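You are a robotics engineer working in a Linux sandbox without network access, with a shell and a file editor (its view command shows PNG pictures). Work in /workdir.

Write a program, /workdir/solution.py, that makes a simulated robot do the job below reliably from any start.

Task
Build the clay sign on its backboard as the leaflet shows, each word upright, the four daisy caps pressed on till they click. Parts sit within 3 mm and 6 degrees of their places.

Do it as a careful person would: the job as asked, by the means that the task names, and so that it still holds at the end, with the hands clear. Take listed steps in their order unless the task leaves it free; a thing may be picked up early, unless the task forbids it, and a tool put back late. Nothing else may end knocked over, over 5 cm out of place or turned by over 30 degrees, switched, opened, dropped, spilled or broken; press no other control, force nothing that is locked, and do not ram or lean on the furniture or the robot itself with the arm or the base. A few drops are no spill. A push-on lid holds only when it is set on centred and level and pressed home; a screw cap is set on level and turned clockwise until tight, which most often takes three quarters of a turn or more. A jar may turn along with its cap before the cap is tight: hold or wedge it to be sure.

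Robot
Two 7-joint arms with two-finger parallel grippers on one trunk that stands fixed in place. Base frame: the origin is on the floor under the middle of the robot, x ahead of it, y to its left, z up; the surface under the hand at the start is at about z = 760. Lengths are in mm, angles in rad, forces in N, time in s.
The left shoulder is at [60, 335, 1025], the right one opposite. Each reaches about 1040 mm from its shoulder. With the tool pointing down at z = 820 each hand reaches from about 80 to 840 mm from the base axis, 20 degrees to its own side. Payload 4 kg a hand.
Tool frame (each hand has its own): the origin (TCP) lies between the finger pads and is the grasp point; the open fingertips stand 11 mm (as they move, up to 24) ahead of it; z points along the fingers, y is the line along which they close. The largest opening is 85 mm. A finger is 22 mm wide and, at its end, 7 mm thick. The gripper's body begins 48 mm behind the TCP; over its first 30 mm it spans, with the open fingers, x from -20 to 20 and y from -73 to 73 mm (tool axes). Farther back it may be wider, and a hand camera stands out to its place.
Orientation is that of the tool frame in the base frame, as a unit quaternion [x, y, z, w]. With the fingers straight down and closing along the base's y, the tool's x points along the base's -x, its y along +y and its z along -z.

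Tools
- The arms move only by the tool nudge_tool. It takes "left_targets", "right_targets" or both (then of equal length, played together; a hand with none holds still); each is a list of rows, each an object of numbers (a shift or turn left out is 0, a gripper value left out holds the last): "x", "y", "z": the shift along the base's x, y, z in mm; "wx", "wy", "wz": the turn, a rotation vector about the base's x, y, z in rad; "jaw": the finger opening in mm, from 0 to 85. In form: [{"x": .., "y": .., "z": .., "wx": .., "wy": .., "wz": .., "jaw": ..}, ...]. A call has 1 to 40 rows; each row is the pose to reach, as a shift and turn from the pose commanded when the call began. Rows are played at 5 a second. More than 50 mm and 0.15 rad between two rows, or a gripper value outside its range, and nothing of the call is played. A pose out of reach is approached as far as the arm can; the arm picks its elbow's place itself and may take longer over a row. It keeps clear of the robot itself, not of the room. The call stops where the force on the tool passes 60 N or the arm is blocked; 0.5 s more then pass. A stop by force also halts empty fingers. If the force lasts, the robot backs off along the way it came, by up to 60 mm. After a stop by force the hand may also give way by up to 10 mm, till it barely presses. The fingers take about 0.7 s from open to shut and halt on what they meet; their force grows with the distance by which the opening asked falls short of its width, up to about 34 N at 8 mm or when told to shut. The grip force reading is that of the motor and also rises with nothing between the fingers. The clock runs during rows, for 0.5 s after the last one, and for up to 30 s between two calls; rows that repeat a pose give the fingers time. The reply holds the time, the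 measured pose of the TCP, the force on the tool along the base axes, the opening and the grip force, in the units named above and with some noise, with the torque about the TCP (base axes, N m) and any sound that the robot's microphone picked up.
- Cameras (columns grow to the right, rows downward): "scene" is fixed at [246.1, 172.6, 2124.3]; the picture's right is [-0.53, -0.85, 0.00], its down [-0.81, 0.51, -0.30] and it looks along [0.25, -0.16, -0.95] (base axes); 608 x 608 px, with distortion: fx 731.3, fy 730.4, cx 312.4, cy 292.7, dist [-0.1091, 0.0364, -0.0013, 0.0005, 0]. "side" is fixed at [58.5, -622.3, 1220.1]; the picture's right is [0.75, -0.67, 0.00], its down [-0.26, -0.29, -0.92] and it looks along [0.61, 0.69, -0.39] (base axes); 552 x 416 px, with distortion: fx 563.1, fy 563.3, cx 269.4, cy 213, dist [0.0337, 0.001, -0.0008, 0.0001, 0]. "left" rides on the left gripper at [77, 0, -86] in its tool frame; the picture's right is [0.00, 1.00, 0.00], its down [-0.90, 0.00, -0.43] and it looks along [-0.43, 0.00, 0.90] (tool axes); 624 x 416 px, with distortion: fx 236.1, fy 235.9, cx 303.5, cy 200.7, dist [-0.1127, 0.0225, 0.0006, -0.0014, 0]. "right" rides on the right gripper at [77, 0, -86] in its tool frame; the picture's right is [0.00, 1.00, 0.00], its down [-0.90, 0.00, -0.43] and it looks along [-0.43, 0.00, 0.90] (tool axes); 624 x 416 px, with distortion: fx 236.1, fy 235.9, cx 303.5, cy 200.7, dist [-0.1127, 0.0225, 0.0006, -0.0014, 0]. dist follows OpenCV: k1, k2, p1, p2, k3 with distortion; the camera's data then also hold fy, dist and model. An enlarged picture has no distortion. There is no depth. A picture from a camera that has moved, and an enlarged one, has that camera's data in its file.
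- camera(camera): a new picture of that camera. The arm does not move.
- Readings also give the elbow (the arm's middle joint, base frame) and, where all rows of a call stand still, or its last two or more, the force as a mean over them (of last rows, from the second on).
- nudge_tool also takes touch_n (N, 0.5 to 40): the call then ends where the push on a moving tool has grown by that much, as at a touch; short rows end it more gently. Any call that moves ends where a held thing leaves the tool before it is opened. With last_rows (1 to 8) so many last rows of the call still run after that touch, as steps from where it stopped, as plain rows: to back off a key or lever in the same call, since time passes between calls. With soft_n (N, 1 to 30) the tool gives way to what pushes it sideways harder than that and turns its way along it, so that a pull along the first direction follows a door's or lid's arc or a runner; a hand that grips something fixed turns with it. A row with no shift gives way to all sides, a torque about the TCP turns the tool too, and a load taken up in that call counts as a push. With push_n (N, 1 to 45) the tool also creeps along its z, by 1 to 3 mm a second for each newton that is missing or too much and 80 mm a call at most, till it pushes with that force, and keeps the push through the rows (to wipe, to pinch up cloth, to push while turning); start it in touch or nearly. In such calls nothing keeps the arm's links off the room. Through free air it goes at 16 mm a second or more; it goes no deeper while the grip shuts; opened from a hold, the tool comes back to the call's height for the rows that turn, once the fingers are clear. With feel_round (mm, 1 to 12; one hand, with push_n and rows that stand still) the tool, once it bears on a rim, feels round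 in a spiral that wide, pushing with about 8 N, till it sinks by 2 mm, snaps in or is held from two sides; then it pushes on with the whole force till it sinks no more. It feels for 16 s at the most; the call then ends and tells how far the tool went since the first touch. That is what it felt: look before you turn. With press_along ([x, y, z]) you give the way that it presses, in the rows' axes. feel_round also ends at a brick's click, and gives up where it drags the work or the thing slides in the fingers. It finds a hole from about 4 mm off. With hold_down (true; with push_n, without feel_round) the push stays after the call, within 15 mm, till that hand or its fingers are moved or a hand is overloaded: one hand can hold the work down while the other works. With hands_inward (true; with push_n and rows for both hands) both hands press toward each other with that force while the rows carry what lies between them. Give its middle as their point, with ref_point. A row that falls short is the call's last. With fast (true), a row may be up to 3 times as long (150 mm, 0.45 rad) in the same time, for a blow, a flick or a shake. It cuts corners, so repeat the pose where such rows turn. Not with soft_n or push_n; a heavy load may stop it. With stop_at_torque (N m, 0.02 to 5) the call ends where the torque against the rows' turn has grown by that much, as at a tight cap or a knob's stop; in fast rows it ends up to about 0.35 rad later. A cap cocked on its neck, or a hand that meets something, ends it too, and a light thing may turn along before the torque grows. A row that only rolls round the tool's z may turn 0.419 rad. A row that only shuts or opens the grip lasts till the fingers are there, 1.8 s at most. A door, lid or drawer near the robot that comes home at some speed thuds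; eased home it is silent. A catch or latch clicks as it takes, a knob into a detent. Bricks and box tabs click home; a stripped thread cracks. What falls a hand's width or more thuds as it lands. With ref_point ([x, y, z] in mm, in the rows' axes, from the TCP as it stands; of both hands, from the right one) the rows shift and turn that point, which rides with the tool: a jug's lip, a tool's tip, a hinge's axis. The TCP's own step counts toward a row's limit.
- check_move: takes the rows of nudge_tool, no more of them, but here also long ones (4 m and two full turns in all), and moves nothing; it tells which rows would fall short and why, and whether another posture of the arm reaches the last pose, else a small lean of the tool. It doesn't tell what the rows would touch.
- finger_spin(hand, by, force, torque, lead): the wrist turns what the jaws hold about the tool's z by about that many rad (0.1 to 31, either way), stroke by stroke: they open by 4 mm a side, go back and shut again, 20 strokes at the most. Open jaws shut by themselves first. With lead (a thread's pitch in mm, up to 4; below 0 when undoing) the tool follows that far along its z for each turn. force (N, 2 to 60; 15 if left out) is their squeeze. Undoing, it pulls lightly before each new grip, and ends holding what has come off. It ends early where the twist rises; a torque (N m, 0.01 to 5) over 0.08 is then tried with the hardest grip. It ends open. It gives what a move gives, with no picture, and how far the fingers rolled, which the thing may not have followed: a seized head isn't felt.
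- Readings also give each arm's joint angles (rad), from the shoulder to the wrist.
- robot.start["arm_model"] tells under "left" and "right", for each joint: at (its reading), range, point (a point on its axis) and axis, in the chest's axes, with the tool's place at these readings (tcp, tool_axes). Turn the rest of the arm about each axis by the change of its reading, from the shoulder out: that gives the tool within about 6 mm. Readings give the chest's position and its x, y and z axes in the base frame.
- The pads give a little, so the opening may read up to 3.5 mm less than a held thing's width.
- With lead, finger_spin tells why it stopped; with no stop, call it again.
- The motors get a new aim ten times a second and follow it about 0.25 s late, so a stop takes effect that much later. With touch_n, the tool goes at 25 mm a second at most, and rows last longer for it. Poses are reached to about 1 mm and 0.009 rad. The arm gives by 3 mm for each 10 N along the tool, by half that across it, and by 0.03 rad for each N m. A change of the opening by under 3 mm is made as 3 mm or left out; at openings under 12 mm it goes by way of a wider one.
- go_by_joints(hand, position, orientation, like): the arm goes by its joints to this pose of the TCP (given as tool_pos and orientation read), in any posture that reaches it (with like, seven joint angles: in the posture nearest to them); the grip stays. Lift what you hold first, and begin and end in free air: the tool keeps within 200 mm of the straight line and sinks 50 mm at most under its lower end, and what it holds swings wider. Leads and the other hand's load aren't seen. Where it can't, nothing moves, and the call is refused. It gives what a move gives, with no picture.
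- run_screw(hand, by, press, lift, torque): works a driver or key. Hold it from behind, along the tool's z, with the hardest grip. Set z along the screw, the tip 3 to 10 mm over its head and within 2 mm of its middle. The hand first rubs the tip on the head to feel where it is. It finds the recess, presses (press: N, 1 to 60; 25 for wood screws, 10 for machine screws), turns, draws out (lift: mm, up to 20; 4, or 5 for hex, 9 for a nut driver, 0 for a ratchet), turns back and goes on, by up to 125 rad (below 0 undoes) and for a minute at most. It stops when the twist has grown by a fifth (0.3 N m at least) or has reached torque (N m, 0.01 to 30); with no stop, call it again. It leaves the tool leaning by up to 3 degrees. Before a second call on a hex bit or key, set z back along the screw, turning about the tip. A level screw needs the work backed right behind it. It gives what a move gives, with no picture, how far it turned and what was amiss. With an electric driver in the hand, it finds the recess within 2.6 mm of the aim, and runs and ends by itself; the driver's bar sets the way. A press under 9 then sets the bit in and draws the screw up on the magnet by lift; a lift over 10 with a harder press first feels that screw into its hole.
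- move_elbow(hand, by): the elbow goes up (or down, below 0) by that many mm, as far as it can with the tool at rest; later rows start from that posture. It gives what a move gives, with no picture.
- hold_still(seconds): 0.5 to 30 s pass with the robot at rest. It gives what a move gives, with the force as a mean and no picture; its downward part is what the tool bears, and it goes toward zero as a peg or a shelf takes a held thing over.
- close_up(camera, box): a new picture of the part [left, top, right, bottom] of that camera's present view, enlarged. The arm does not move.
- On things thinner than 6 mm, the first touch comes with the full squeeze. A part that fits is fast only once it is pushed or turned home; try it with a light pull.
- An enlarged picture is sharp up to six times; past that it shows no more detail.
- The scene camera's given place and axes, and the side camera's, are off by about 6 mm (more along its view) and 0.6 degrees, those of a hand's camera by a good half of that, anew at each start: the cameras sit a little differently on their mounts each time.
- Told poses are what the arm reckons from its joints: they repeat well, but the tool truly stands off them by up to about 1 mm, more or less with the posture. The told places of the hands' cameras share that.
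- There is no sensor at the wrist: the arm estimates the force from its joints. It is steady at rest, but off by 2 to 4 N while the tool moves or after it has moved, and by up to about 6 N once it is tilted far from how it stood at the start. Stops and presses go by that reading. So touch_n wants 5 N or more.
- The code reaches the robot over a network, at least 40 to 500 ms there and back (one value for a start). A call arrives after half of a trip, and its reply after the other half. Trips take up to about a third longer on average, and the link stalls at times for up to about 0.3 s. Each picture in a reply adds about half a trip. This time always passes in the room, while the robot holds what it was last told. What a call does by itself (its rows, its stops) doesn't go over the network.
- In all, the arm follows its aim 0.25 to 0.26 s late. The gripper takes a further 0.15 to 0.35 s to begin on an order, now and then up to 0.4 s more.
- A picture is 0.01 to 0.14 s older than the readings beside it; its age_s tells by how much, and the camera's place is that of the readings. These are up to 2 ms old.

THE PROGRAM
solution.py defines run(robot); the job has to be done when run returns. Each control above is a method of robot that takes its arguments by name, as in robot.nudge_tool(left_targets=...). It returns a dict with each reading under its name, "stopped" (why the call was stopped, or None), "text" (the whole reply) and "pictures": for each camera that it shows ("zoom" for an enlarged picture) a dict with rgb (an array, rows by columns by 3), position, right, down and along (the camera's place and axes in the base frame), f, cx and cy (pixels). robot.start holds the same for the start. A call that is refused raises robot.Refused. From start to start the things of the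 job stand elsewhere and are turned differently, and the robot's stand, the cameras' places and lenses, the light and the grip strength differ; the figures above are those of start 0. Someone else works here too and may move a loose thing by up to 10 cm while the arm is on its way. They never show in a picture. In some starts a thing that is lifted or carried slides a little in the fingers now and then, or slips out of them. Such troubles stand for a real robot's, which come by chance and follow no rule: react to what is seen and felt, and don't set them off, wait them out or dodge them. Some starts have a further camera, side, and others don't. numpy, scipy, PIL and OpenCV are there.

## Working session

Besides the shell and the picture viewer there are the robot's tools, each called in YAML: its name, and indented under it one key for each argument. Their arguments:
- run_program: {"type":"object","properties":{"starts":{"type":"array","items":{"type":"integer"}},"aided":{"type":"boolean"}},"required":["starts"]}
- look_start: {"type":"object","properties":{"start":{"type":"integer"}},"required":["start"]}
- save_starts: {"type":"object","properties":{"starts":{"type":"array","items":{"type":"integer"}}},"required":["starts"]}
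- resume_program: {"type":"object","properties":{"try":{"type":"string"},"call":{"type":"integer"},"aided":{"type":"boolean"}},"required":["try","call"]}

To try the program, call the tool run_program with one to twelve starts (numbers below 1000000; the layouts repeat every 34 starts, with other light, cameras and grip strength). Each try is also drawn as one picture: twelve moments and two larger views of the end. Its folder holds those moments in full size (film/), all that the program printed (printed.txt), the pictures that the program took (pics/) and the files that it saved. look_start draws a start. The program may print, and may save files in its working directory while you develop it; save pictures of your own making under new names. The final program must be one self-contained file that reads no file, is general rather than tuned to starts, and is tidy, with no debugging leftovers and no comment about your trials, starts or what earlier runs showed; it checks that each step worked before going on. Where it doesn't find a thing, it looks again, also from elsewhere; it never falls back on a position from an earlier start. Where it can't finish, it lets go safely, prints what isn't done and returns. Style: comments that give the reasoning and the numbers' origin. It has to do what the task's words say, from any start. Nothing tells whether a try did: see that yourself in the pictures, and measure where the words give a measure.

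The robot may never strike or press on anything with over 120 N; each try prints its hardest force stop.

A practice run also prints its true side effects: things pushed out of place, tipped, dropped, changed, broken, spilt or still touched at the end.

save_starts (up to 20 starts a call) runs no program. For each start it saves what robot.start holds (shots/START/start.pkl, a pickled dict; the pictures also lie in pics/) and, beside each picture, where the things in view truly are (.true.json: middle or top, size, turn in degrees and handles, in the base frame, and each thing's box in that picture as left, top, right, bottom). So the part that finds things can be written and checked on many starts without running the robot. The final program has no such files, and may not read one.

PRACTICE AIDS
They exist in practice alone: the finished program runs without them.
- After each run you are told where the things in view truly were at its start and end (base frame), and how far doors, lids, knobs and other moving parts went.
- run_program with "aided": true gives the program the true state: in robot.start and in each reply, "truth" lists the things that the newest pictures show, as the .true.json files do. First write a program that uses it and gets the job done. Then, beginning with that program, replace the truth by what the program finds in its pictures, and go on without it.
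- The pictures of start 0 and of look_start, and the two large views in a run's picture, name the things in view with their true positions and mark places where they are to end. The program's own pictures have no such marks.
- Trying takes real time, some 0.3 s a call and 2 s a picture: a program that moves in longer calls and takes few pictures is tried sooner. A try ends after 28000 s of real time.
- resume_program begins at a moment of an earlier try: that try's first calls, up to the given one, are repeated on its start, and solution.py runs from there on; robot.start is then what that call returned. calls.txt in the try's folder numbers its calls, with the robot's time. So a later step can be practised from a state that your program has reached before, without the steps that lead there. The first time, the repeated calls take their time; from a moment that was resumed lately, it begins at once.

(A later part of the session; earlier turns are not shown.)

run_program:
  starts: [0,1,2,3,8,18]

```text
start 0: the program ran to its end; ended at 838 s after 415 calls; force stops 0; side effects: none; picture: runs/011_start0/film.png
truly, at the start (base frame, mm): long frame strip middle [693.0, 60.0, 773.0], turned -89.0 degrees; long frame strip middle [741.0, 55.0, 773.0], turned -91.0 degrees; short frame strip middle [458.0, -193.0, 764.0], turned -10.0 degrees; short frame strip middle [512.0, -241.0, 772.0], turned -59.0 degrees; short frame strip middle [611.0, -257.0, 767.0], turned -85.0 degrees; short frame strip middle [580.0, -175.0, 773.0], turned 167.0 degrees; word tile middle [602.0, 330.0, 777.0], turned 100.0 degrees; word tile middle [727.0, 269.0, 777.0], turned 144.0 degrees; word tile middle [518.0, 299.0, 777.0], turned 83.0 degrees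; daisy cap middle [509.0, -120.0, 775.0], turned -153.0 degrees; daisy cap middle [631.0, -202.0, 775.0], turned -52.0 degrees; daisy cap middle [724.0, -148.0, 775.0], turned -104.0 degrees; daisy cap middle [796.0, -229.0, 766.0], turned 80.0 degrees; sign backboard middle [589.0, 60.0, 783.0], turned -90.0 degrees; sign work board middle [620.0, 60.0, 764.0], turned -90.0 degrees
truly, at the end (base frame, mm): long frame strip middle [546.0, 61.0, 785.0], turned -90.0 degrees; long frame strip middle [618.0, 60.0, 785.0], turned -90.0 degrees; short frame strip middle [582.0, -47.0, 785.0], turned 90.0 degrees; short frame strip middle [582.0, 24.0, 785.0], turned 90.0 degrees; short frame strip middle [582.0, 167.0, 785.0], turned -90.0 degrees; short frame strip middle [582.0, 96.0, 785.0], turned -90.0 degrees; word tile middle [582.0, 131.0, 789.0], turned -90.0 degrees; word tile middle [582.0, 60.0, 789.0], turned -90.0 degrees; word tile middle [582.0, -12.0, 789.0], turned -90.0 degrees; daisy cap middle [546.0, 167.0, 797.0], turned -65.0 degrees; daisy cap middle [546.0, -47.0, 797.0], turned -73.0 degrees; daisy cap middle [618.0, -47.0, 797.0], turned 5.0 degrees; daisy cap middle [618.0, 167.0, 797.0], turned 87.0 degrees
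The sign is finished.

start 1: the program ran to its end; ended at 1130 s after 566 calls; force stops 0; side effects: none; picture: runs/011_start1/film.png
truly, at the start (base frame, mm): long frame strip middle [743.0, 10.0, 773.0], turned -89.0 degrees; long frame strip middle [791.0, 5.0, 773.0], turned -91.0 degrees; short frame strip middle [664.0, -294.0, 771.0], turned -62.0 degrees; short frame strip middle [537.0, -235.0, 773.0], turned 132.0 degrees; short frame strip middle [501.0, -136.0, 764.0], turned 3.0 degrees; short frame strip middle [658.0, -161.0, 773.0], turned -21.0 degrees; word tile middle [729.0, 298.0, 777.0], turned -32.0 degrees; word tile middle [762.0, 200.0, 777.0], turned -95.0 degrees; word tile middle [531.0, 285.0, 777.0], turned 165.0 degrees; daisy cap middle [601.0, -216.0, 775.0], turned 66.0 degrees; daisy cap middle [748.0, -278.0, 775.0], turned -85.0 degrees; daisy cap middle [844.0, -190.0, 769.0], turned 122.0 degrees; daisy cap middle [718.0, -224.0, 775.0], turned 127.0 degrees; sign backboard middle [639.0, 10.0, 783.0], turned -90.0 degrees; sign work board middle [670.0, 10.0, 764.0], turned -90.0 degrees
truly, at the end (base frame, mm): long frame strip middle [597.0, 7.0, 785.0], turned -90.0 degrees; long frame strip middle [669.0, 8.0, 785.0], turned -90.0 degrees; short frame strip middle [633.0, 44.0, 785.0], turned 90.0 degrees; short frame strip middle [633.0, -28.0, 785.0], turned 91.0 degrees; short frame strip middle [633.0, 115.0, 785.0], turned 90.0 degrees; short frame strip middle [633.0, -99.0, 785.0], turned -90.0 degrees; word tile middle [634.0, 80.0, 789.0], turned -90.0 degrees; word tile middle [632.0, 9.0, 789.0], turned -90.0 degrees; word tile middle [633.0, -64.0, 789.0], turned -90.0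 degrees; daisy cap middle [669.0, 115.0, 797.0], turned 31.0 degrees; daisy cap middle [597.0, 115.0, 797.0], turned -88.0 degrees; daisy cap middle [597.0, -100.0, 797.0], turned -102.0 degrees; daisy cap middle [669.0, -100.0, 797.0], turned -76.0 degrees
Setback: the fingers did not close on the long frame strip.
Setback: the upper long strip does not go in.
Setback: the long frame strip slipped out.
The sign is finished.

start 2: the program ran to its end; ended at 2143 s after 1157 calls; force stops 0; side effects: none; picture: runs/011_start2/film.png
truly, at the start (base frame, mm): long frame strip middle [693.0, 60.0, 773.0], turned -89.0 degrees; long frame strip middle [741.0, 55.0, 773.0], turned -91.0 degrees; short frame strip middle [551.0, -142.0, 773.0], turned 79.0 degrees; short frame strip middle [655.0, -244.0, 770.0], turned -71.0 degrees; short frame strip middle [581.0, -243.0, 772.0], turned -49.0 degrees; short frame strip middle [476.0, 31.0, 773.0], turned 152.0 degrees; word tile middle [653.0, 369.0, 774.0], turned 81.0 degrees; word tile middle [712.0, 250.0, 777.0], turned -95.0 degrees; word tile middle [491.0, 246.0, 777.0], turned -76.0 degrees; daisy cap middle [481.0, -190.0, 775.0], turned -71.0 degrees; daisy cap middle [680.0, -87.0, 775.0], turned 14.0 degrees; daisy cap middle [754.0, -120.0, 775.0], turned 18.0 degrees; daisy cap middle [757.0, -230.0, 775.0], turned -126.0 degrees; sign backboard middle [589.0, 60.0, 783.0], turned -90.0 degrees; sign work board middle [620.0, 60.0, 764.0], turned -90.0 degrees
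truly, at the end (base frame, mm): long frame strip middle [544.0, 82.0, 785.0], turned -93.0 degrees; long frame strip middle [616.0, 78.0, 785.0], turned -93.0 degrees; short frame strip middle [574.0, -28.0, 785.0], turned 87.0 degrees; short frame strip middle [581.0, 116.0, 785.0], turned 87.0 degrees; short frame strip middle [578.0, 44.0, 785.0], turned 87.0 degrees; short frame strip middle [585.0, 187.0, 785.0], turned -92.0 degrees; word tile middle [584.0, 151.0, 789.0], turned -93.0 degrees; word tile middle [579.0, 79.0, 789.0], turned -93.0 degrees; word tile middle [576.0, 7.0, 789.0], turned -93.0 degrees; daisy cap middle [539.0, -26.0, 797.0], turned -26.0 degrees; daisy cap middle [681.0, -88.0, 775.0], turned 14.0 degrees; daisy cap middle [611.0, -29.0, 797.0], turned 115.0 degrees; daisy cap middle [548.0, 189.0, 797.0], turned 40.0 degrees
truly, parts that move: cat's head turns from -20 (shut) to 20 (open) degrees: -0 at the start, -0 to -0 on the way, -0 at the end
Setback: the long frame strip has been moved.
Setback: the lower left cap is not home.
Setback: the backboard is not where it was.
Setback: the backboard is not where it was.
Setback: the backboard is not where it was.
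Setback: the backboard is not where it was.
Setback: the backboard is not where it was.
Setback: the backboard is not where it was.
Setback: the left hand was stopped in row 4 (left hand): the held thing left the tool; the commanded pose is now the measured one.
Setback: the backboard is not where it was.
Setback: the backboard is not where it was.
Setback: the backboard is not where it was.
Setback: the backboard is not where it was.
Setback: the backboard is not where it was.
Setback: the backboard is not where it was.
Setback: the backboard is not where it was.
Setback: the backboard is not where it was.
Setback: the backboard is not where it was.
Setback: the backboard is not where it was.
Setback: the backboard is not where it was.
Stopped: too many tries have failed.
Not done: lower left cap, upper left cap.

start 3: the program ran to its end; ended at 982 s after 494 calls; force stops 0; side effects: none; picture: runs/011_start3/film.png
truly, at the start (base frame, mm): long frame strip middle [743.0, 110.0, 773.0], turned -89.0 degrees; long frame strip middle [791.0, 105.0, 773.0], turned -91.0 degrees; short frame strip middle [542.0, -13.0, 773.0], turned 5.0 degrees; short frame strip middle [562.0, -179.0, 773.0], turned 9.0 degrees; short frame strip middle [648.0, -172.0, 773.0], turned 70.0 degrees; short frame strip middle [835.0, -188.0, 767.0], turned 167.0 degrees; word tile middle [691.0, 425.0, 773.0], turned 0.0 degrees; word tile middle [762.0, 300.0, 777.0], turned -95.0 degrees; word tile middle [586.0, 381.0, 777.0], turned 127.0 degrees; daisy cap middle [695.0, -55.0, 775.0], turned 151.0 degrees; daisy cap middle [740.0, -172.0, 775.0], turned 170.0 degrees; daisy cap middle [814.0, -50.0, 775.0], turned -123.0 degrees; daisy cap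 middle [722.0, -115.0, 775.0], turned 153.0 degrees; sign backboard middle [639.0, 110.0, 783.0], turned -90.0 degrees; sign work board middle [670.0, 110.0, 764.0], turned -90.0 degrees
truly, at the end (base frame, mm): long frame strip middle [588.0, 97.0, 785.0], turned -92.0 degrees; long frame strip middle [660.0, 96.0, 785.0], turned 88.0 degrees; short frame strip middle [624.0, 133.0, 785.0], turned 88.0 degrees; short frame strip middle [622.0, 61.0, 785.0], turned 88.0 degrees; short frame strip middle [620.0, -11.0, 785.0], turned -90.0 degrees; short frame strip middle [626.0, 204.0, 785.0], turned 89.0 degrees; word tile middle [626.0, 168.0, 789.0], turned -92.0 degrees; word tile middle [623.0, 97.0, 789.0], turned -92.0 degrees; word tile middle [621.0, 26.0, 789.0], turned -92.0 degrees; daisy cap middle [663.0, 203.0, 797.0], turned 24.0 degrees; daisy cap middle [591.0, 205.0, 797.0], turned -75.0 degrees; daisy cap middle [584.0, -10.0, 797.0], turned -116.0 degrees; daisy cap middle [656.0, -12.0, 797.0], turned 73.0 degrees
Setback: the upper long strip does not go in.
Setback: the fingers did not close on the long frame strip.
Setback: the left hand was stopped in row 25 (left hand): the held thing left the tool; the commanded pose is now the measured one.
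The sign is finished.

start 8: the program ran to its end; ended at 869 s after 476 calls; force stops 0; side effects: none; picture: runs/011_start8/film.png
truly, at the start (base frame, mm): long frame strip middle [693.0, -40.0, 773.0], turned -89.0 degrees; long frame strip middle [741.0, -45.0, 773.0], turned -91.0 degrees; short frame strip middle [506.0, -247.0, 773.0], turned 95.0 degrees; short frame strip middle [470.0, -186.0, 772.0], turned -80.0 degrees; short frame strip middle [475.0, -77.0, 773.0], turned 29.0 degrees; short frame strip middle [632.0, -309.0, 773.0], turned -62.0 degrees; word tile middle [682.0, 249.0, 777.0], turned -63.0 degrees; word tile middle [754.0, 116.0, 777.0], turned -9.0 degrees; word tile middle [528.0, 207.0, 777.0], turned 24.0 degrees; daisy cap middle [694.0, -351.0, 766.0], turned -38.0 degrees; daisy cap middle [481.0, -349.0, 770.0], turned -61.0 degrees; daisy cap middle [801.0, -68.0, 766.0], turned 46.0 degrees; daisy cap middle [801.0, -327.0, 766.0], turned 21.0 degrees; sign backboard middle [589.0, -40.0, 783.0], turned -90.0 degrees; sign work board middle [620.0, -40.0, 764.0], turned -90.0 degrees
truly, at the end (base frame, mm): long frame strip middle [543.0, -41.0, 785.0], turned -89.0 degrees; long frame strip middle [614.0, -41.0, 785.0], turned -89.0 degrees; short frame strip middle [579.0, -77.0, 785.0], turned 91.0 degrees; short frame strip middle [580.0, -149.0, 785.0], turned -89.0 degrees; short frame strip middle [578.0, -6.0, 785.0], turned -89.0 degrees; short frame strip middle [578.0, 66.0, 785.0], turned 90.0 degrees; word tile middle [578.0, 31.0, 789.0], turned -89.0 degrees; word tile middle [579.0, -42.0, 789.0], turned -89.0 degrees; word tile middle [580.0, -112.0, 789.0], turned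 -89.0 degrees; daisy cap middle [544.0, -149.0, 797.0], turned -33.0 degrees; daisy cap middle [541.0, 66.0, 797.0], turned -34.0 degrees; daisy cap middle [614.0, 66.0, 797.0], turned 28.0 degrees; daisy cap middle [616.0, -149.0, 797.0], turned -152.0 degrees
truly, parts that move: cat's head turns from -20 (shut) to 20 (open) degrees: -0 at the start, -0 to -0 on the way, -0 at the end
Setback: the daisy cap has been moved.
Setback: the daisy cap has shifted in the fingers.
The sign is finished.

start 18: the program ran to its end; ended at 716 s after 410 calls; force stops 0; side effects: none; picture: runs/011_start18/film.png
truly, at the start (base frame, mm): long frame strip middle [593.0, -40.0, 773.0], turned -89.0 degrees; long frame strip middle [641.0, -45.0, 773.0], turned -91.0 degrees; short frame strip middle [373.0, -235.0, 773.0], turned -91.0 degrees; short frame strip middle [495.0, -327.0, 773.0], turned 46.0 degrees; short frame strip middle [402.0, -77.0, 773.0], turned 173.0 degrees; short frame strip middle [425.0, -343.0, 772.0], turned -1.0 degrees; word tile middle [415.0, 172.0, 777.0], turned -21.0 degrees; word tile middle [625.0, 130.0, 777.0], turned 23.0 degrees; word tile middle [363.0, 23.0, 774.0], turned 90.0 degrees; daisy cap middle [667.0, -354.0, 769.0], turned -1.0 degrees; daisy cap middle [356.0, -180.0, 766.0], turned 44.0 degrees; daisy cap middle [644.0, -260.0, 775.0], turned 52.0 degrees; daisy cap middle [541.0, -253.0, 775.0], turned -4.0 degrees; sign backboard middle [489.0, -40.0, 783.0], turned -90.0 degrees; sign work board middle [520.0, -40.0, 764.0], turned -90.0 degrees; clay sign leaflet middle [823.0, 50.0, 893.0], turned -89.0 degrees
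truly, at the end (base frame, mm): long frame strip middle [445.0, -41.0, 785.0], turned -90.0 degrees; long frame strip middle [518.0, -40.0, 785.0], turned -90.0 degrees; short frame strip middle [481.0, -5.0, 785.0], turned -90.0 degrees; short frame strip middle [481.0, 67.0, 785.0], turned -90.0 degrees; short frame strip middle [481.0, -77.0, 785.0], turned -90.0 degrees; short frame strip middle [481.0, -148.0, 785.0], turned 90.0 degrees; word tile middle [481.0, 31.0, 789.0], turned -90.0 degrees; word tile middle [482.0, -41.0, 789.0], turned -90.0 degrees; word tile middle [481.0, -112.0, 789.0], turned -90.0 degrees; daisy cap middle [445.0, -148.0, 797.0], turned 68.0 degrees; daisy cap middle [445.0, 67.0, 797.0], turned 166.0 degrees; daisy cap middle [517.0, -148.0, 797.0], turned -140.0 degrees; daisy cap middle [517.0, 67.0, 797.0], turned 70.0 degrees
Setback: the fingers met something beside the short frame strip.
The sign is finished.
```

```bash
cd /workdir; ls; ls dev runs; wc -l dev/*.py; cat build.sh
```

```text
__pycache__
build.sh
dev
pics
runs
shots
solution.py
start0
dev:
exp_base.py
lib.py
mont.py
p0_head.py
p1_geom.py
p2_models.py
p3_grip.py
p4_vision.py
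p5_scene.py
p6_parts.py
p7_arm.py
p8_bench.py
p9_plan.py
p9z_job.py
x_collect.py
z_spy.py

runs:
003_start0
004_start0
005_start0
006_start1
006_start18
007_start0
007_start24
007_start28
007_start3
007_start31
007_start33
007_start6
007_start8
008_start0
008_start28
008_start31
008_start6
008_start8
009_start2
009_start4
010_start4
011_start0
011_start1
011_start18
011_start2
011_start3
011_start8
    24 dev/exp_base.py
    66 dev/lib.py
    14 dev/mont.py
    17 dev/p0_head.py
   109 dev/p1_geom.py
   288 dev/p2_models.py
    57 dev/p3_grip.py
   168 dev/p4_vision.py
   192 dev/p5_scene.py
   137 dev/p6_parts.py
   191 dev/p7_arm.py
   360 dev/p8_bench.py
   226 dev/p9_plan.py
   287 dev/p9z_job.py
    33 dev/x_collect.py
    43 dev/z_spy.py
  2212 total
#!/bin/bash
# dev build: ./build.sh ; final build: ./build.sh final
cd /workdir
if [ "$1" = final ]; then cat dev/p[0-9]*.py | grep -v '^ *NOTE(' | grep -v '# NOTE($' > solution.py
else cat dev/p[0-9]*.py dev/z_spy.py > solution.py; fi
python3 -m py_compile solution.py
```

```bash
cd /workdir; cat dev/p9z_job.py
```

```text
# ---------------------------------------------------------------------------------------------
# Handling one part
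# ---------------------------------------------------------------------------------------------

SQUEEZE = 8.0  # asking this much less than a part's width gives the full grip
MISSED = 4.0  # half the lowest pin: a part that stops higher than this has not gone in
# Spreads of a held part's pose in the tool frame: as it was gripped, and after a slide.
AS_GRIPPED, SLID = (2, 0.7, 0.6, 0.02, 0.02, 0.02), (5, 0.7, 4, 0.02, 0.2, 0.02)


def surroundings(model, place, margin):
    """Points round a part, for a picture to take in."""
    return apply(place, Solid(pose(), model.half + margin).surface(20))


def press_home(bench, arm, seat, board):
    """Presses a cap with the shut fingers, harder step by step.  Returns whether it clicked.

    The pads can't do it from the sides: the cap slides up between them.
    """
    top = apply(board, seat.local[:3, 3] + Z * (CAP.half[2] + CAP.RELIEF))
    options = [(hand, tool) for hand in (arm, bench.other(arm))
               for tool in bench.viewpoints(hand, top, [(0, 0, fingertip(0))])]
    if not options:
        return False
    arm, tool = min(options, key=lambda option: round(lean_of(option[1]), 2))
    bench.reach(arm, tool, jaw=0, rest=6)
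    arm.heard = ''
    if not -2.5 < arm.lower(shifted(tool, -3 * Z)) - 3 < MISSED:
        arm.rise(20)
        return False
    # Push fits take 5 to 45 N; a last 3 mm against the arm's give add 10 N to spare.
    for force in (15, 25, 35, 45, None):
        if clicked(arm):
            break
        if force:
            arm.play([arm.aim] * 8, push_n=force)
        else:
            arm.move(shifted(arm.aim, -3 * Z), step=1, rest=3)
        NOTE('press', force, arm.tool[2, 3] - tool[2, 3], arm.force, arm.heard.strip())
    arm.rise(30)
    return clicked(arm)


def clicked(arm):
    return 'snap' in arm.heard or 'click' in arm.heard


class Handling:
    """Carries out a plan: takes the part, and sets it on its seat or down for a new grip."""

    def __init__(self, bench, plan):
        self.bench, self.plan = bench, plan
        self.part, self.model, self.arm, self.seat = plan.part, plan.part.model, plan.arm, plan.seat
        self.held = plan.hold.place  # the part's pose in the tool frame
        self.origin = None  # the part's pose when it was taken; None while the hand is empty

    @property
    def place(self):
        return self.arm.tool @ self.held

    @property
    def holding(self):
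        """The pads give by up to 3.5 mm; empty fingers go on to the opening asked."""
        return self.origin is not None and self.arm.gap > self.plan.hold.width - 4.5

    def take(self):
        bench, arm, plan, part = self.bench, self.arm, self.plan, self.part
        bench.reach(arm, shifted(plan.tool, 20 * Z), jaw=plan.opening, rest=4)
        # A last look, since someone may have moved the part while the hand was on its way.
        view = bench.look(arm, surroundings(self.model, part.place, 12))
        place, score = fit(self.model, part.place, [view], (2, 1.5) + FINE,
                           (1, 1, 0.2, 0.01, 0.01, 0.01), bench.fitted())
        NOTE('pre-grasp', score, twist_between(part.place, place)[:3])
        if score < 0.5:
            raise Setback('the %s has been moved' % self.model.name)
        tool = shifted(plan.tool, (place[:3, 3] - part.position) * (1, 1, 0))
        left = arm.lower(tool)
        if left > 2.5:
            arm.shunned.append(tool)
            raise Setback('the fingers met something beside the %s' % self.model.name)
        if left > 1:  # the tips are on the ground, and they advance as they close
            arm.rise(1)
        arm.grip(plan.hold.width - SQUEEZE)
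        NOTE('gripped', arm.gap, plan.hold.width, arm.force)
        self.origin = tool @ plan.hold.place
        self.held = shifted(plan.hold.place, (inverse(arm.tool) @ self.origin - plan.hold.place)[:3, 3] * (1, 0, 1))
        if not self.holding or arm.gap > plan.hold.width + 2:
            arm.shunned.append(tool)
            self.let_go(plan.opening)
            raise Setback('the fingers did not close on the %s' % self.model.name)
        bench.parts.remove(part)

    def carry(self, place):
        """Brings the part above a pose, at cruising height."""
        self.bench.travel(self.arm, shifted(place, 20 * Z) @ inverse(self.held), rest=3,
                          load=apply(self.held, self.model.solid.surface(8)))
        if not self.holding:
            raise Setback('the %s slipped out' % self.model.name)

    def let_go(self, opening=None):
        self.arm.grip(opening or self.plan.hold.width + OPEN_BY)
        self.origin = None
        self.arm.rise(30)

    def set_down(self, place):
        self.carry(place)
        self.arm.lower(place @ inverse(self.held), 14)
        self.part.place, self.part.doubt = self.place, 5
        self.let_go()
        self.bench.parts.insert(0, self.part)

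    def put_back(self):
        """Returns the part to where it lay or, failing that, lowers it where it is."""
        try:
            self.set_down(self.origin)
        except Setback:
            if self.holding:
                self.arm.lower(shifted(self.arm.aim, Z * (self.bench.table_z - self.place[2, 3])))
                self.let_go()

    def sight(self):
        """Measures the held part and the backboard in one picture, so that the errors of arm
        and camera fall out between the two.  Returns the backboard's pose."""
        bench, model, tool = self.bench, self.model, self.arm.tool
        view = bench.look(self.arm, np.vstack([
            surroundings(model, self.place, 10),
            surroundings(model, bench.board @ self.seat.local, 30)]))
        place, score = fit(model, self.place, [view], COARSE, AS_GRIPPED, axes=tool[:3, :3])
        guesses = [tool @ twisted(self.held, np.array([x, 0, 1, 0, pitch * DEG, 0]))
                   for x in (-10, -5, 0, 5, 10) for pitch in (-18, -6, 0, 6, 18)]
        slid, slid_score = best_fit(model, guesses, [view], COARSE, SLID, expected=self.place,
                                    axes=tool[:3, :3])
        NOTE('sight', score, twist_between(self.held, inverse(tool) @ place) * (1, 1, 1, 57, 57, 57), slid_score, twist_between(self.held, inverse(tool) @ slid) * (1, 1, 1, 57, 57, 57))
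        if slid_score > score + 0.1:
            place, score = slid, slid_score
        if score < SURE:
            raise Setback('the %s has shifted in the fingers' % model.name)
        self.held = inverse(tool) @ place
        board = bench.sight_backboard([view], bench.fitted() + [model.solid.moved(place)])
        if board is None:
            raise Setback('the backboard is not where it was')
        return board

    def line_up(self, place):
        """Steers the part to a pose.  Commands take effect in steps of about 1 mm and 0.009 rad,
        so it may take a few to come within the 1 mm of play that the holes leave."""
        arm, ends = self.arm, np.outer((-1, 1), X * self.model.half[0])
        for _ in range(4):
            miss = np.linalg.norm((apply(self.place, ends) - apply(place, ends))[:, :2], axis=1)
            NOTE('line-up', miss)
            if miss.max() < 0.7:
                break
            arm.aim = arm.tool
            arm.move(place @ inverse(self.held), rest=1)

    def insert(self, board, on_board):
        """One try at setting the part onto its seat.  Returns whether it went in."""
        arm, entry = self.arm, self.seat.entry
        goal = board @ on_board
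        tool = goal @ inverse(self.held)
        arm.move(pose((*tool[:2, 3], arm.aim[2, 3]), tool[:3, :3]), step=10)
        if arm.lower(shifted(tool, Z * (entry + 3)), 0) > 2:
            return False
        self.line_up(shifted(goal, Z * (entry + 3)))
        left = arm.lower(shifted(arm.aim, -Z * (entry + 3)), entry + 3)
        if left > MISSED and self.holding and self.model is not LONG_STRIP:
            arm.play([arm.aim] * 2, push_n=8, feel_round=3, press_along=[0, 0, -1])
            left = arm.tool[2, 3] - tool[2, 3]
            NOTE('felt', left, arm.readings['text'].split('\n')[-1])
        return left < MISSED

    def install(self):
        bench, arm, seat = self.bench, self.arm, self.seat
        on_board = inverse(bench.board) @ self.plan.goal
        arm.heard = ''
        for _ in range(3):
            self.carry(shifted(bench.board @ on_board, Z * 10))
            board = self.sight()
            if self.insert(board, on_board):
                break
        else:
            arm.shunned.append(self.plan.goal @ inverse(self.plan.hold.place))
            raise Setback('the %s does not go in' % seat.name)
        self.let_go()
        if self.model is CAP:
            seat.filled = clicked(arm) or press_home(bench, arm, seat, board)
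        else:
            seat.filled = bench.check(seat, arm)
        if not seat.filled:
            raise Setback('the %s is not home' % seat.name)

    def carry_out(self):
        try:
            self.take()
            if self.seat:
                self.install()
            else:
                self.set_down(self.plan.goal)
        finally:
            if self.holding:
                self.put_back()


# ---------------------------------------------------------------------------------------------
# The job
# ---------------------------------------------------------------------------------------------

MOST_TURNS, MOST_SETBACKS = 70, 20  # 13 parts with a few stopovers each, and room for mishaps


def next_plan(bench, seats):
    """Picks the part to handle next, measures it and plans its move."""
    model = seats[0].model
    parts = [part for part in bench.parts if part.model is model or bench.on_sign(part)]
    if not any(part.model is model for part in parts):
        raise Setback('no %s is in sight' % model.name)
    # What lies on the sign is in the way.  A near long strip is in the way of a far one.
    part = min(parts, key=lambda part: (bench.doubts(part), not bench.on_sign(part),
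                                        part.position[0] if model is LONG_STRIP else 0))
    bench.inspect(part)
    seats = seats if part.model is model else []
    plan = Planner(bench, part, seats).plan()
    others = [other for other in bench.parts if other is not part]
    if plan is None and others:
        # Its nearest neighbour may only seem too near; if it truly is, it has to make way.
        outline = part.solid.surface(5)
        neighbour = min(others, key=lambda other: other.solid.distance(outline).min())
        bench.inspect(neighbour)
        plan = Planner(bench, part, seats).plan() or Planner(bench, neighbour, []).plan()
    if plan is None:
        bench.mirages.append(part)
        raise Setback('no hand can take the %s' % part.model.name)
    NOTE('PLAN', plan.part.model.name, plan.arm.name, 'pitch', plan.hold.pitch / DEG, 'lean', lean_of(plan.tool) / DEG, plan.hold.place[:3, 3], 'depth', plan.hold.depth, plan.seat.name if plan.seat else plan.goal[:3, 3], 'cost', plan.cost)
    return plan


def look_over(bench):
    """Checks the finished sign in one sweep, and from close by whatever looks amiss."""
    for arm in sorted(bench.arms, key=lambda arm: arm.aim[2, 3]):
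        views = bench.close_views(apply(bench.board, -X * arm.side * 60), 100, 2, arm)
        for seat in bench.seats:
            if seat.local[0, 3] * arm.side < (1 if arm.side > 0 else -1):
                seat.filled = bench.shows_seated(seat, views) or bench.check(seat)


def build(bench):
    """Fills the seats in the leaflet's order; after any setback it looks afresh and goes on."""
    setbacks, is_set_up, stale = 0, False, False
    for _ in range(MOST_TURNS):
        steps = [[seat for seat in step if not seat.filled] for step in bench.steps]
        seats = next(filter(None, steps), None)
        try:
            if not is_set_up:
                bench.set_up()
                is_set_up = True
            elif not seats:
                look_over(bench)
                if all(seat.filled for seat in bench.seats):
                    return
                raise Setback('a part has left its place')
            else:
                if stale:
                    bench.survey(seats[0].model)
                    stale = False
                Handling(bench, next_plan(bench, seats)).carry_out()
        except Setback as setback:
            print('Setback: %s.' % setback)
            NOTE('SETBACK', setback)
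            setbacks, stale = setbacks + 1, is_set_up
            if setbacks == MOST_SETBACKS:
                break
            bench.clear_hands()
    raise Unfinished('too many tries have failed')


def run(robot):
    bench = Bench(robot)
    try:
        build(bench)
    except (Unfinished, robot.Refused) as reason:
        print('Stopped: %s.' % reason)
    if bench.board is not None:
        bench.clear_hands()
    missing = [seat.name for seat in bench.seats if not seat.filled]
    print('Not done: %s.' % ', '.join(missing) if missing else 'The sign is finished.')
```

```bash
cd /workdir; cat dev/p0_head.py dev/p1_geom.py dev/p2_models.py dev/p3_grip.py
```

```text
"""Builds the clay sign: frame strips onto their pins, word tiles into the frame, caps on top.

Every part is found with the hand cameras by fitting its edges in several pictures.  A part
that lies on its side or upside down, or out of reach of the hand that can reach its place,
is first turned or moved on the work board.  Each part is measured again in the fingers just
above its place, set down by touch, and looked at before the next one is fetched.

Lengths are in mm and angles in rad.  Poses are 4 x 4 matrices in the base frame unless a
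name says otherwise.
"""
import functools
import itertools

import cv2
import numpy as np
from scipy.spatial.transform import Rotation


# ---------------------------------------------------------------------------------------------
# Poses and solids
# ---------------------------------------------------------------------------------------------

X, Y, Z = np.eye(3)
DEG = np.pi / 180


def unit(v):
    return v / np.maximum(np.linalg.norm(v, axis=-1, keepdims=True), 1e-9)


def turn(rotation_vector):
    return cv2.Rodrigues(np.asarray(rotation_vector, float))[0]


def turn_of(rotation):
    return Rotation.from_matrix(rotation).as_rotvec()


def angle_between(a, b):
    return np.arccos(np.clip(unit(a) @ unit(b), -1, 1))


def turn_onto(a, b):
    """The smallest rotation that takes direction a to direction b."""
    axis = np.cross(a, b)
    if np.linalg.norm(axis) < 1e-9:
        axis = np.cross(a, X if abs(a[0]) < 0.9 else Y)
    return turn(unit(axis) * angle_between(a, b))


def pose(position=(0, 0, 0), rotation=np.eye(3)):
    matrix = np.eye(4)
    matrix[:3, :3], matrix[:3, 3] = rotation, position
    return matrix


def inverse(matrix):
    return pose(-matrix[:3, :3].T @ matrix[:3, 3], matrix[:3, :3].T)


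def apply(matrix, points):
    return np.asarray(points, float) @ matrix[:3, :3].T + matrix[:3, 3]


def shifted(matrix, shift):
    return pose(matrix[:3, 3] + shift, matrix[:3, :3])


def twisted(matrix, twist):
    """The pose shifted by twist[:3] and turned about its own origin by twist[3:]."""
    return pose(matrix[:3, 3] + twist[:3], turn(twist[3:]) @ matrix[:3, :3])


def twist_between(a, b):
    return np.r_[b[:3, 3] - a[:3, 3], turn_of(b[:3, :3] @ a[:3, :3].T)]


def wrap(angle):
    return (angle + np.pi) % (2 * np.pi) - np.pi


class Solid:
    """A box, or a cylinder about its z, for clearance and line-of-sight tests."""

    def __init__(self, place, half, is_round=False):
        self.place, self.half, self.is_round = place, np.asarray(half, float), is_round

    @classmethod
    def between(cls, corner, opposite):
        corner, opposite = np.asarray(corner, float), np.asarray(opposite, float)
        return cls(pose((corner + opposite) / 2), np.abs(opposite - corner) / 2)

    def moved(self, by):
        return Solid(by @ self.place, self.half, self.is_round)

    def local(self, points):
        return (points - self.place[:3, 3]) @ self.place[:3, :3]

    def distance(self, points):
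        """Signed distance of points from the surface, below zero inside."""
        local = self.local(points)
        out = np.abs(local) - self.half
        if self.is_round:
            radial = np.hypot(local[..., 0], local[..., 1]) - self.half[0]
            out = np.stack([radial, out[..., 2]], -1)
        return np.linalg.norm(np.maximum(out, 0), axis=-1) + np.minimum(out.max(-1), 0)

    def hides(self, eye, points, margin=0.0):
        """Which of the points the solid, taken as a box, hides from the eye."""
        start = self.local(eye)
        ray = self.local(points) - start
        ray = np.where(np.abs(ray) < 1e-9, 1e-9, ray)
        low, high = (-self.half - margin - start) / ray, (self.half + margin - start) / ray
        enter, leave = np.minimum(low, high).max(-1), np.maximum(low, high).min(-1)
        return (enter < leave) & (leave > 0) & (enter < 1)

    def surface(self, step):
        """Points on the surface, about step apart."""
        ticks = [np.linspace(-h, h, max(2, int(np.ceil(2 * h / step)) + 1)) for h in self.half]
        grid = np.stack(np.meshgrid(*ticks, indexing='ij'), -1).reshape(-1, 3)
        grid = grid[(np.abs(grid) > self.half - 1e-6).any(1)]
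        if self.is_round:
            radius = np.maximum(np.hypot(grid[:, 0], grid[:, 1]), 1e-9)
            grid[:, :2] *= (np.abs(grid[:, :2]).max(1) / radius)[:, None]
        return apply(self.place, grid)


# ---------------------------------------------------------------------------------------------
# The things of the job.  Their sizes were measured in close-up pictures.
# ---------------------------------------------------------------------------------------------

# A picture is turned into four channels that hardly depend on exposure: log brightness, red
# over green, green over blue, and blue over red.  A cue weighs them so that the result rises
# on crossing an edge outward; a fifth entry of 1 accepts a step either way.
OFF_RED = (0, -3, 0, 0, 0)
OFF_DARK = (0.7, 0, 0, 0, 0)
OFF_GREY = (0.7, 0, 1.5, 0, 0)  # darker, but not yellow
OFF_WHITE = (-1, 0, 0, 0, 0)
OFF_YELLOW = (0, 0, -2, 0, 0)
ONTO_MAT = (0.3, 0, 0, 4, 0)
OFF_MAT = (0, 0, 0, -3, 0)
CREASE = (1.3, 0, 0, 0, 1)
ANY_STEP = (1, 2, 2, 2, 1)


def edges(points, tangents, outward, cue):
    """Edge samples as rows of point, tangent, outward direction and cue."""
    rows = np.empty((len(points), 14))
    rows[:, :3], rows[:, 3:6], rows[:, 6:9], rows[:, 9:] = points, tangents, outward, cue
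    return rows


def spaced(length, step):
    """Offsets from the middle of a length, about step apart and clear of its ends."""
    count = max(1, int(round(length / step)))
    return ((np.arange(count) + 0.5) / count - 0.5) * length


def spokes(count):
    angles = np.arange(count) * 2 * np.pi / count
    return np.c_[np.cos(angles), np.sin(angles), np.zeros(count)]


def dot(a, b):
    return (a * b).sum(-1)


def cross(a, b):
    """np.cross for the inner loops, where its overhead would dominate."""
    return a[..., [1, 2, 0]] * b[..., [2, 0, 1]] - a[..., [2, 0, 1]] * b[..., [1, 2, 0]]


class BoxEdges:
    """The twelve rounded edges of a box, as an eye sees them."""

    def __init__(self, half, rounding, step, centre=(0, 0, 0)):
        self.rounding = rounding
        inner, axes, rows = np.asarray(half) - rounding, np.eye(3), []
        for k, sign_a, sign_b in itertools.product(range(3), (-1, 1), (-1, 1)):
            a, b = (k + 1) % 3, (k + 2) % 3
            for offset in spaced(2 * inner[k], min(step, inner[k] / 2)):
                point = (axes[k] * offset + axes[a] * sign_a * inner[a]
                         + axes[b] * sign_b * inner[b])
                rows.append([point + centre, axes[k], axes[a] * sign_a, axes[b] * sign_b])
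        self.points, self.tangents, self.face_a, self.face_b = np.moveaxis(np.array(rows), 1, 0)

    def seen(self, eye, outline_cue, crease_cue=None):
        sight = unit(eye - self.points)
        facing_a, facing_b = dot(sight, self.face_a), dot(sight, self.face_b)
        corner = unit(self.face_a + self.face_b)
        across = unit(cross(sight, self.tangents))
        across *= np.sign(dot(across, corner))[:, None]
        rows = [edges(self.points + self.rounding * across, self.tangents, across,
                      outline_cue)[facing_a * facing_b < 0]]
        if crease_cue:
            # A face seen at a grazing angle is too narrow to tell its two edges apart.
            rows.append(edges(self.points + self.rounding * corner, self.tangents, across,
                              crease_cue)[np.minimum(facing_a, facing_b) > 0.2])
        return np.vstack(rows)


def circle(centre, radius, cue, count):
    """Samples of a circle that lies square to z."""
    out = spokes(count)
    return edges(np.asarray(centre) + radius * out, cross(Z, out), out, cue)


class Turned:
    """The outline of a convex body turned about z, from its (radius, height) corners upward."""

    def __init__(self, profile, cue, count, step):
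        profile = np.array(profile, float)
        run = np.diff(profile, axis=0)
        normals = np.vstack([(0, -1), unit(run[:, ::-1] * (1, -1)), (0, 1)])
        normals = normals[:, None, :1] * spokes(count) + normals[:, None, 1:] * Z
        self.below, self.above = normals[:-1].reshape(-1, 3), normals[1:].reshape(-1, 3)
        self.rims = np.vstack([circle(height * Z, radius, cue, count)
                               for radius, height in profile])
        self.rims[:, 6:9] = unit(self.below + self.above)
        self.cue, self.radius = cue, profile[:, 0].max()
        low, high = profile[profile[:, 0] == self.radius, 1]
        self.axis = np.outer(spaced(high - low, step) + (low + high) / 2, Z)

    def seen(self, eye):
        sight = eye - self.rims[:, :3]
        rows = [self.rims[dot(sight, self.below) * dot(sight, self.above) < 0]]
        if abs(unit(eye)[2]) < 0.97:
            flank = unit(cross(Z, eye))
            rows += [edges(self.axis + self.radius * side, Z, side, self.cue)
                     for side in (flank, -flank)]
        return np.vstack(rows)


class Strip:
    """A frame strip: x along it, z along its two through-holes.  Either face may be up."""
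    WIDTH, THICKNESS, HOLE_RADIUS = 14.0, 9.0, 3.0

    def __init__(self, name, length, hole_offset, step):
        self.name, self.hole_offset = name, hole_offset
        self.half = np.array([length, self.WIDTH, self.THICKNESS]) / 2
        self.solid = Solid(pose(), self.half)
        self.symmetries = [pose()] + [pose(rotation=turn(axis * np.pi)) for axis in (X, Y, Z)]
        self.box = BoxEdges(self.half, 0.3, step)
        self.holes = {face: np.vstack([circle((end * hole_offset, 0, face * self.half[2]),
                                              self.HOLE_RADIUS, OFF_DARK, 12)
                                       for end in (-1, 1)]) for face in (-1, 1)}

    def seen(self, eye):
        rows = [self.box.seen(eye, OFF_RED, CREASE)]
        for face, holes in self.holes.items():
            rows.append(holes[unit(eye - holes[:, :3])[:, 2] * face > 0.3])
        return np.vstack(rows)


class Tile:
    """A word tile: x to the word's right, y to its top, strokes raised on the z face."""
    # The strokes of one tree character, in units of half its width and height.
    TREE = np.array([[(0, 0.98), (0, -0.98)], [(-0.92, 0.385), (0.92, 0.445)],
                     [(-0.07, 0.3), (-0.41, -0.26)], [(-0.41, -0.26), (-0.92, -0.66)],
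                     [(0.07, 0.3), (0.41, -0.26)], [(0.41, -0.26), (0.92, -0.66)]])
    SIDE, THICKNESS, RELIEF = 55.2, 16.0, 1.8

    def __init__(self, name, stroke_radius, trees):
        """trees: middle and half sizes (x, y, width, height) of each tree in the word."""
        self.name, self.stroke_radius = name, stroke_radius
        self.half = np.array([self.SIDE, self.SIDE, self.THICKNESS]) / 2
        self.solid = Solid(pose(Z * self.RELIEF / 2), self.half + Z * self.RELIEF / 2)
        self.symmetries = [pose()]
        self.box = BoxEdges(self.half, 0.7, 5)
        self.strokes = np.vstack([self.TREE * tree[2:] + tree[:2] for tree in trees])
        rows = []
        for index, (start, end) in enumerate(self.strokes):
            along = np.r_[unit(end - start), 0]
            others = np.delete(self.strokes, index, 0)
            for offset, side in itertools.product(spaced(np.linalg.norm(end - start), 4), (-1, 1)):
                point = np.r_[(start + end) / 2, self.half[2]] + along * offset
                out = side * cross(Z, along)
                # Where strokes meet there is no edge.
                if self.stroke_distance(point[:2] + out[:2] * stroke_radius,
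                                        others) > stroke_radius + 0.8:
                    rows.append([point, along, out])
        self.points, self.tangents, self.outward = np.moveaxis(np.array(rows), 1, 0)

    @staticmethod
    def stroke_distance(points, strokes):
        start, run = strokes[:, 0], strokes[:, 1] - strokes[:, 0]
        offset = points[..., None, :] - start
        share = np.clip(dot(offset, run) / dot(run, run), 0, 1)
        return np.linalg.norm(offset - share[..., None] * run, axis=-1).min(-1)

    def seen(self, eye):
        sight = unit(eye - self.points)
        across = unit(cross(sight, self.tangents))
        across *= np.sign(dot(across, self.outward))[:, None]
        # A stroke is a half-sunk rod: its near edge is the line where it meets the tile.
        across = np.where(across[:, 2:] < 0, self.outward, across)
        strokes = edges(self.points + self.stroke_radius * across, self.tangents, across, OFF_DARK)
        return np.vstack([self.box.seen(eye, ANY_STEP, CREASE), strokes[sight[:, 2] > 0.4]])


class Cap:
    """A daisy cap: z along its bore, toward the daisy; the origin is its body's middle."""
    name = 'daisy cap'
    RADIUS, BODY, RELIEF, CHAMFER = 9.05, 11.3, 1.7, 1.2
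    PETALS = (7.2, 7.5)  # the radius and height of the ring of petals, where it stands out most
    EYE_RADIUS, EYE_HEIGHT, BORE_RADIUS, BORE_DEPTH = 2.9, 7.8, 2.7, 0.3

    def __init__(self):
        self.half = np.array([self.RADIUS, self.RADIUS, self.BODY / 2])
        self.solid = Solid(pose(Z * self.RELIEF / 2), self.half + Z * self.RELIEF / 2, True)
        self.symmetries = [pose(rotation=turn(Z * yaw * DEG)) for yaw in range(0, 360, 15)]
        top, face = self.half[2], self.RADIUS - self.CHAMFER
        self.outline = Turned([(face, -top), (self.RADIUS, self.CHAMFER - top),
                               (self.RADIUS, top), self.PETALS], OFF_WHITE, 32, 1.5)
        self.daisy_eye = circle(self.EYE_HEIGHT * Z, self.EYE_RADIUS, OFF_YELLOW, 20)
        self.bore = circle((self.BORE_DEPTH - top) * Z, self.BORE_RADIUS, OFF_GREY, 16)
        self.rims = {1: circle(top * Z, self.RADIUS, CREASE, 32),
                     -1: circle((self.CHAMFER / 2 - top) * Z, (face + self.RADIUS) / 2, CREASE, 32)}

    def seen(self, eye):
        facing = unit(eye)[2]
        rows = [self.outline.seen(eye)]
        if facing > 0.3:
            rows.append(self.daisy_eye)
        if facing < -0.35:
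            rows.append(self.bore)
        if abs(facing) > 0.2:
            rim = self.rims[np.sign(facing)]
            rows.append(rim[dot(unit(eye - rim[:, :3]), rim[:, 6:9]) > 0.2])
        return np.vstack(rows)


class Backboard:
    """The sign's frame: origin in the middle of its face, y toward the hangers, z up."""
    half = np.array([127.7, 55.9, 6.0])
    HANGER_X, HANGER_SIDE = 80.0, 18.0
    PITCH, ROW, SHORT_ROW = 71.5, 36.0, 17.0
    PIN_RADIUS, PIN_CHAMFER, TALL_PIN, SHORT_PIN = 2.1, 0.8, 17.1, 8.3

    def __init__(self):
        self.box = BoxEdges(self.half, 1.0, 8, -self.half[2] * Z)
        self.columns = self.PITCH * np.array([-1.5, -0.5, 0.5, 1.5])
        self.pins = [(x, y * self.ROW, self.TALL_PIN) for x in self.columns[[0, 3]]
                     for y in (-1, 1)]
        self.pins += [(x, y * self.SHORT_ROW, self.SHORT_PIN) for x in self.columns
                      for y in (-1, 1)]
        self.pin_outlines = {height: Turned([(self.PIN_RADIUS, 0),
                                             (self.PIN_RADIUS, height - self.PIN_CHAMFER)],
                                            OFF_YELLOW, 12, 3)
                             for height in (self.TALL_PIN, self.SHORT_PIN)}
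        self.hangers = [Solid(pose((x, self.half[1] + self.HANGER_SIDE / 2, -10.5)),
                              (self.HANGER_SIDE / 2 + 1,) * 2 + (1.5,))
                        for x in (-self.HANGER_X, self.HANGER_X)]
        self.solids = [Solid(pose(-self.half[2] * Z), self.half)] + self.hangers + [
            Solid(pose((x, y, height / 2)), (self.PIN_RADIUS,) * 2 + (height / 2,), True)
            for x, y, height in self.pins]

    def seen(self, eye):
        outline = self.box.seen(eye, ONTO_MAT)
        at_hanger = (outline[:, 1] > 0) & (np.abs(np.abs(outline[:, 0]) - self.HANGER_X) < 12)
        rows = [outline[~at_hanger]]
        for x, y, height in self.pins:
            rows.append(self.pin_outlines[height].seen(eye - (x, y, 0)))
            rows[-1][:, :2] += x, y
        return np.vstack(rows)


class Mat:
    """The work board: origin in the middle of its face, x along its length."""
    half = np.array([300.0, 150.0, 4.5])
    RIM = 4.5  # the bare wood that shows round the blue-grey cover

    def __init__(self):
        self.solid = Solid(pose(-self.half[2] * Z), self.half)
        rows = []
        for k, sign in itertools.product((0, 1), (-1, 1)):
            along, out = np.eye(3)[k], sign * np.eye(3)[1 - k]
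            line = np.outer(spaced(2 * self.half[k] - 20, 10), along)
            rows.append(edges(line + out * (self.half[1 - k] - self.RIM), along, out, OFF_MAT))
        self.cover = np.vstack(rows)

    def seen(self, eye):
        return self.cover


class Leaflet:
    """The standing leaflet: origin in the middle of its foot, y away from the reader."""
    WIDTH, HEIGHT, LEAN = 420.0, 297.0, 27 * DEG

    def __init__(self):
        lean = turn(-X * self.LEAN)
        self.face = lean @ -Y
        self.solid = Solid(pose(lean @ (0, 20, self.HEIGHT / 2), lean),
                           (self.WIDTH / 2, 20, self.HEIGHT / 2))
        up = lean @ Z
        # The card is thick, so its white face ends about 4 mm above the table.
        rows = [edges(np.outer(spaced(self.WIDTH, 10), X) + 4 * up, X, -up, OFF_WHITE)]
        rows += [edges(np.outer(spaced(120, 10) + 60, up) + side * self.WIDTH / 2, up, side,
                       OFF_WHITE) for side in (-X, X)]
        self.border = np.vstack(rows)

    def seen(self, eye):
        return self.border


MAT, BACKBOARD, LEAFLET, CAP = Mat(), Backboard(), Leaflet(), Cap()
LONG_STRIP = Strip('long frame strip', 228.6, 1.5 * Backboard.PITCH, 7)
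SHORT_STRIP = Strip('short frame strip', 55.8, Backboard.SHORT_ROW, 3.5)
# In the leaflet's order, which is also left to right: one tree, two trees, three trees.
TILES = [Tile('one-tree tile', 1.8, [(0, 0, 22, 22)]),
         Tile('two-tree tile', 1.35, [(-11.5, 0, 10.9, 22), (11.5, 0, 10.9, 22)]),
         Tile('three-tree tile', 1.2, [(0, 11.5, 15.3, 10.8), (-11.5, -11.5, 10.9, 10.8),
                                       (11.5, -11.5, 10.9, 10.8)])]


# ---------------------------------------------------------------------------------------------
# The gripper's shape, in the tool frame
# ---------------------------------------------------------------------------------------------

PAD_HALF_WIDTH, PAD_THICKNESS, WIDEST = 11.0, 7.5, 85.0
FINGERS_DOWN = np.diag([-1.0, 1.0, -1.0])


def fingertip(gap):
    """How far the fingertips stand ahead of the TCP: they swing on a 57 mm link.

    The constants come from touching a flat top at openings from 0 to 85 mm.
    """
    return np.sqrt(57.15 ** 2 - ((gap - 12) / 2) ** 2) - 32.8


def finger_solids(gap, opened=None):
    """Pad, pad's back and knuckle of both fingers; with opened, all they sweep in opening."""
    tip, inner, outer = fingertip(gap), gap / 2, max(gap, opened or 0) / 2 + PAD_THICKNESS
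    return [Solid.between((-width, side * inner, tip - back), (width, side * reach, tip - front))
            for width, reach, front, back in ((PAD_HALF_WIDTH, outer, 0, 38),
                                              (8, outer + 6, 11, 38), (14, outer + 20, 36, 62))
            for side in (-1, 1)]


LINKS = Solid.between((-20, -73, -78), (20, 73, -44))
PALM = Solid.between((-38, -65, -145), (38, 65, -78))
HAND_CAMERA = Solid.between((38, -26, -128), (103, 26, -68))
WRIST = Solid(pose((0, 0, -250)), (60, 60, 105), True)

HAND_POINTS = np.vstack([solid.surface(18) for solid in (LINKS, PALM, HAND_CAMERA)]
                        + [WRIST.surface(40)])


@functools.lru_cache(maxsize=None)
def gripper_points(gap, opened=None):
    """Points on the gripper's outside, close enough near the tips that no pin slips between."""
    solids = finger_solids(gap, opened)
    pads = np.vstack([solid.surface(2.8) for solid in solids[:2]])
    return np.vstack([pads[pads[:, 2] > fingertip(gap) - 14], HAND_POINTS]
                     + [solid.surface(8) for solid in solids])


def clearance(points, solids, enough=15.0):
    """The least distance from the points to the solids, counted up to enough."""
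    least = enough
    low, high = points.min(0), points.max(0)
    for solid in solids:
        extent = np.abs(solid.place[:3, :3]) @ solid.half + least
        centre = solid.place[:3, 3]
        if (centre - extent < high).all() and (centre + extent > low).all():
            near = points[points[:, 2] < centre[2] + extent[2]]
            if len(near):
                least = min(least, solid.distance(near).min())
    return least
```

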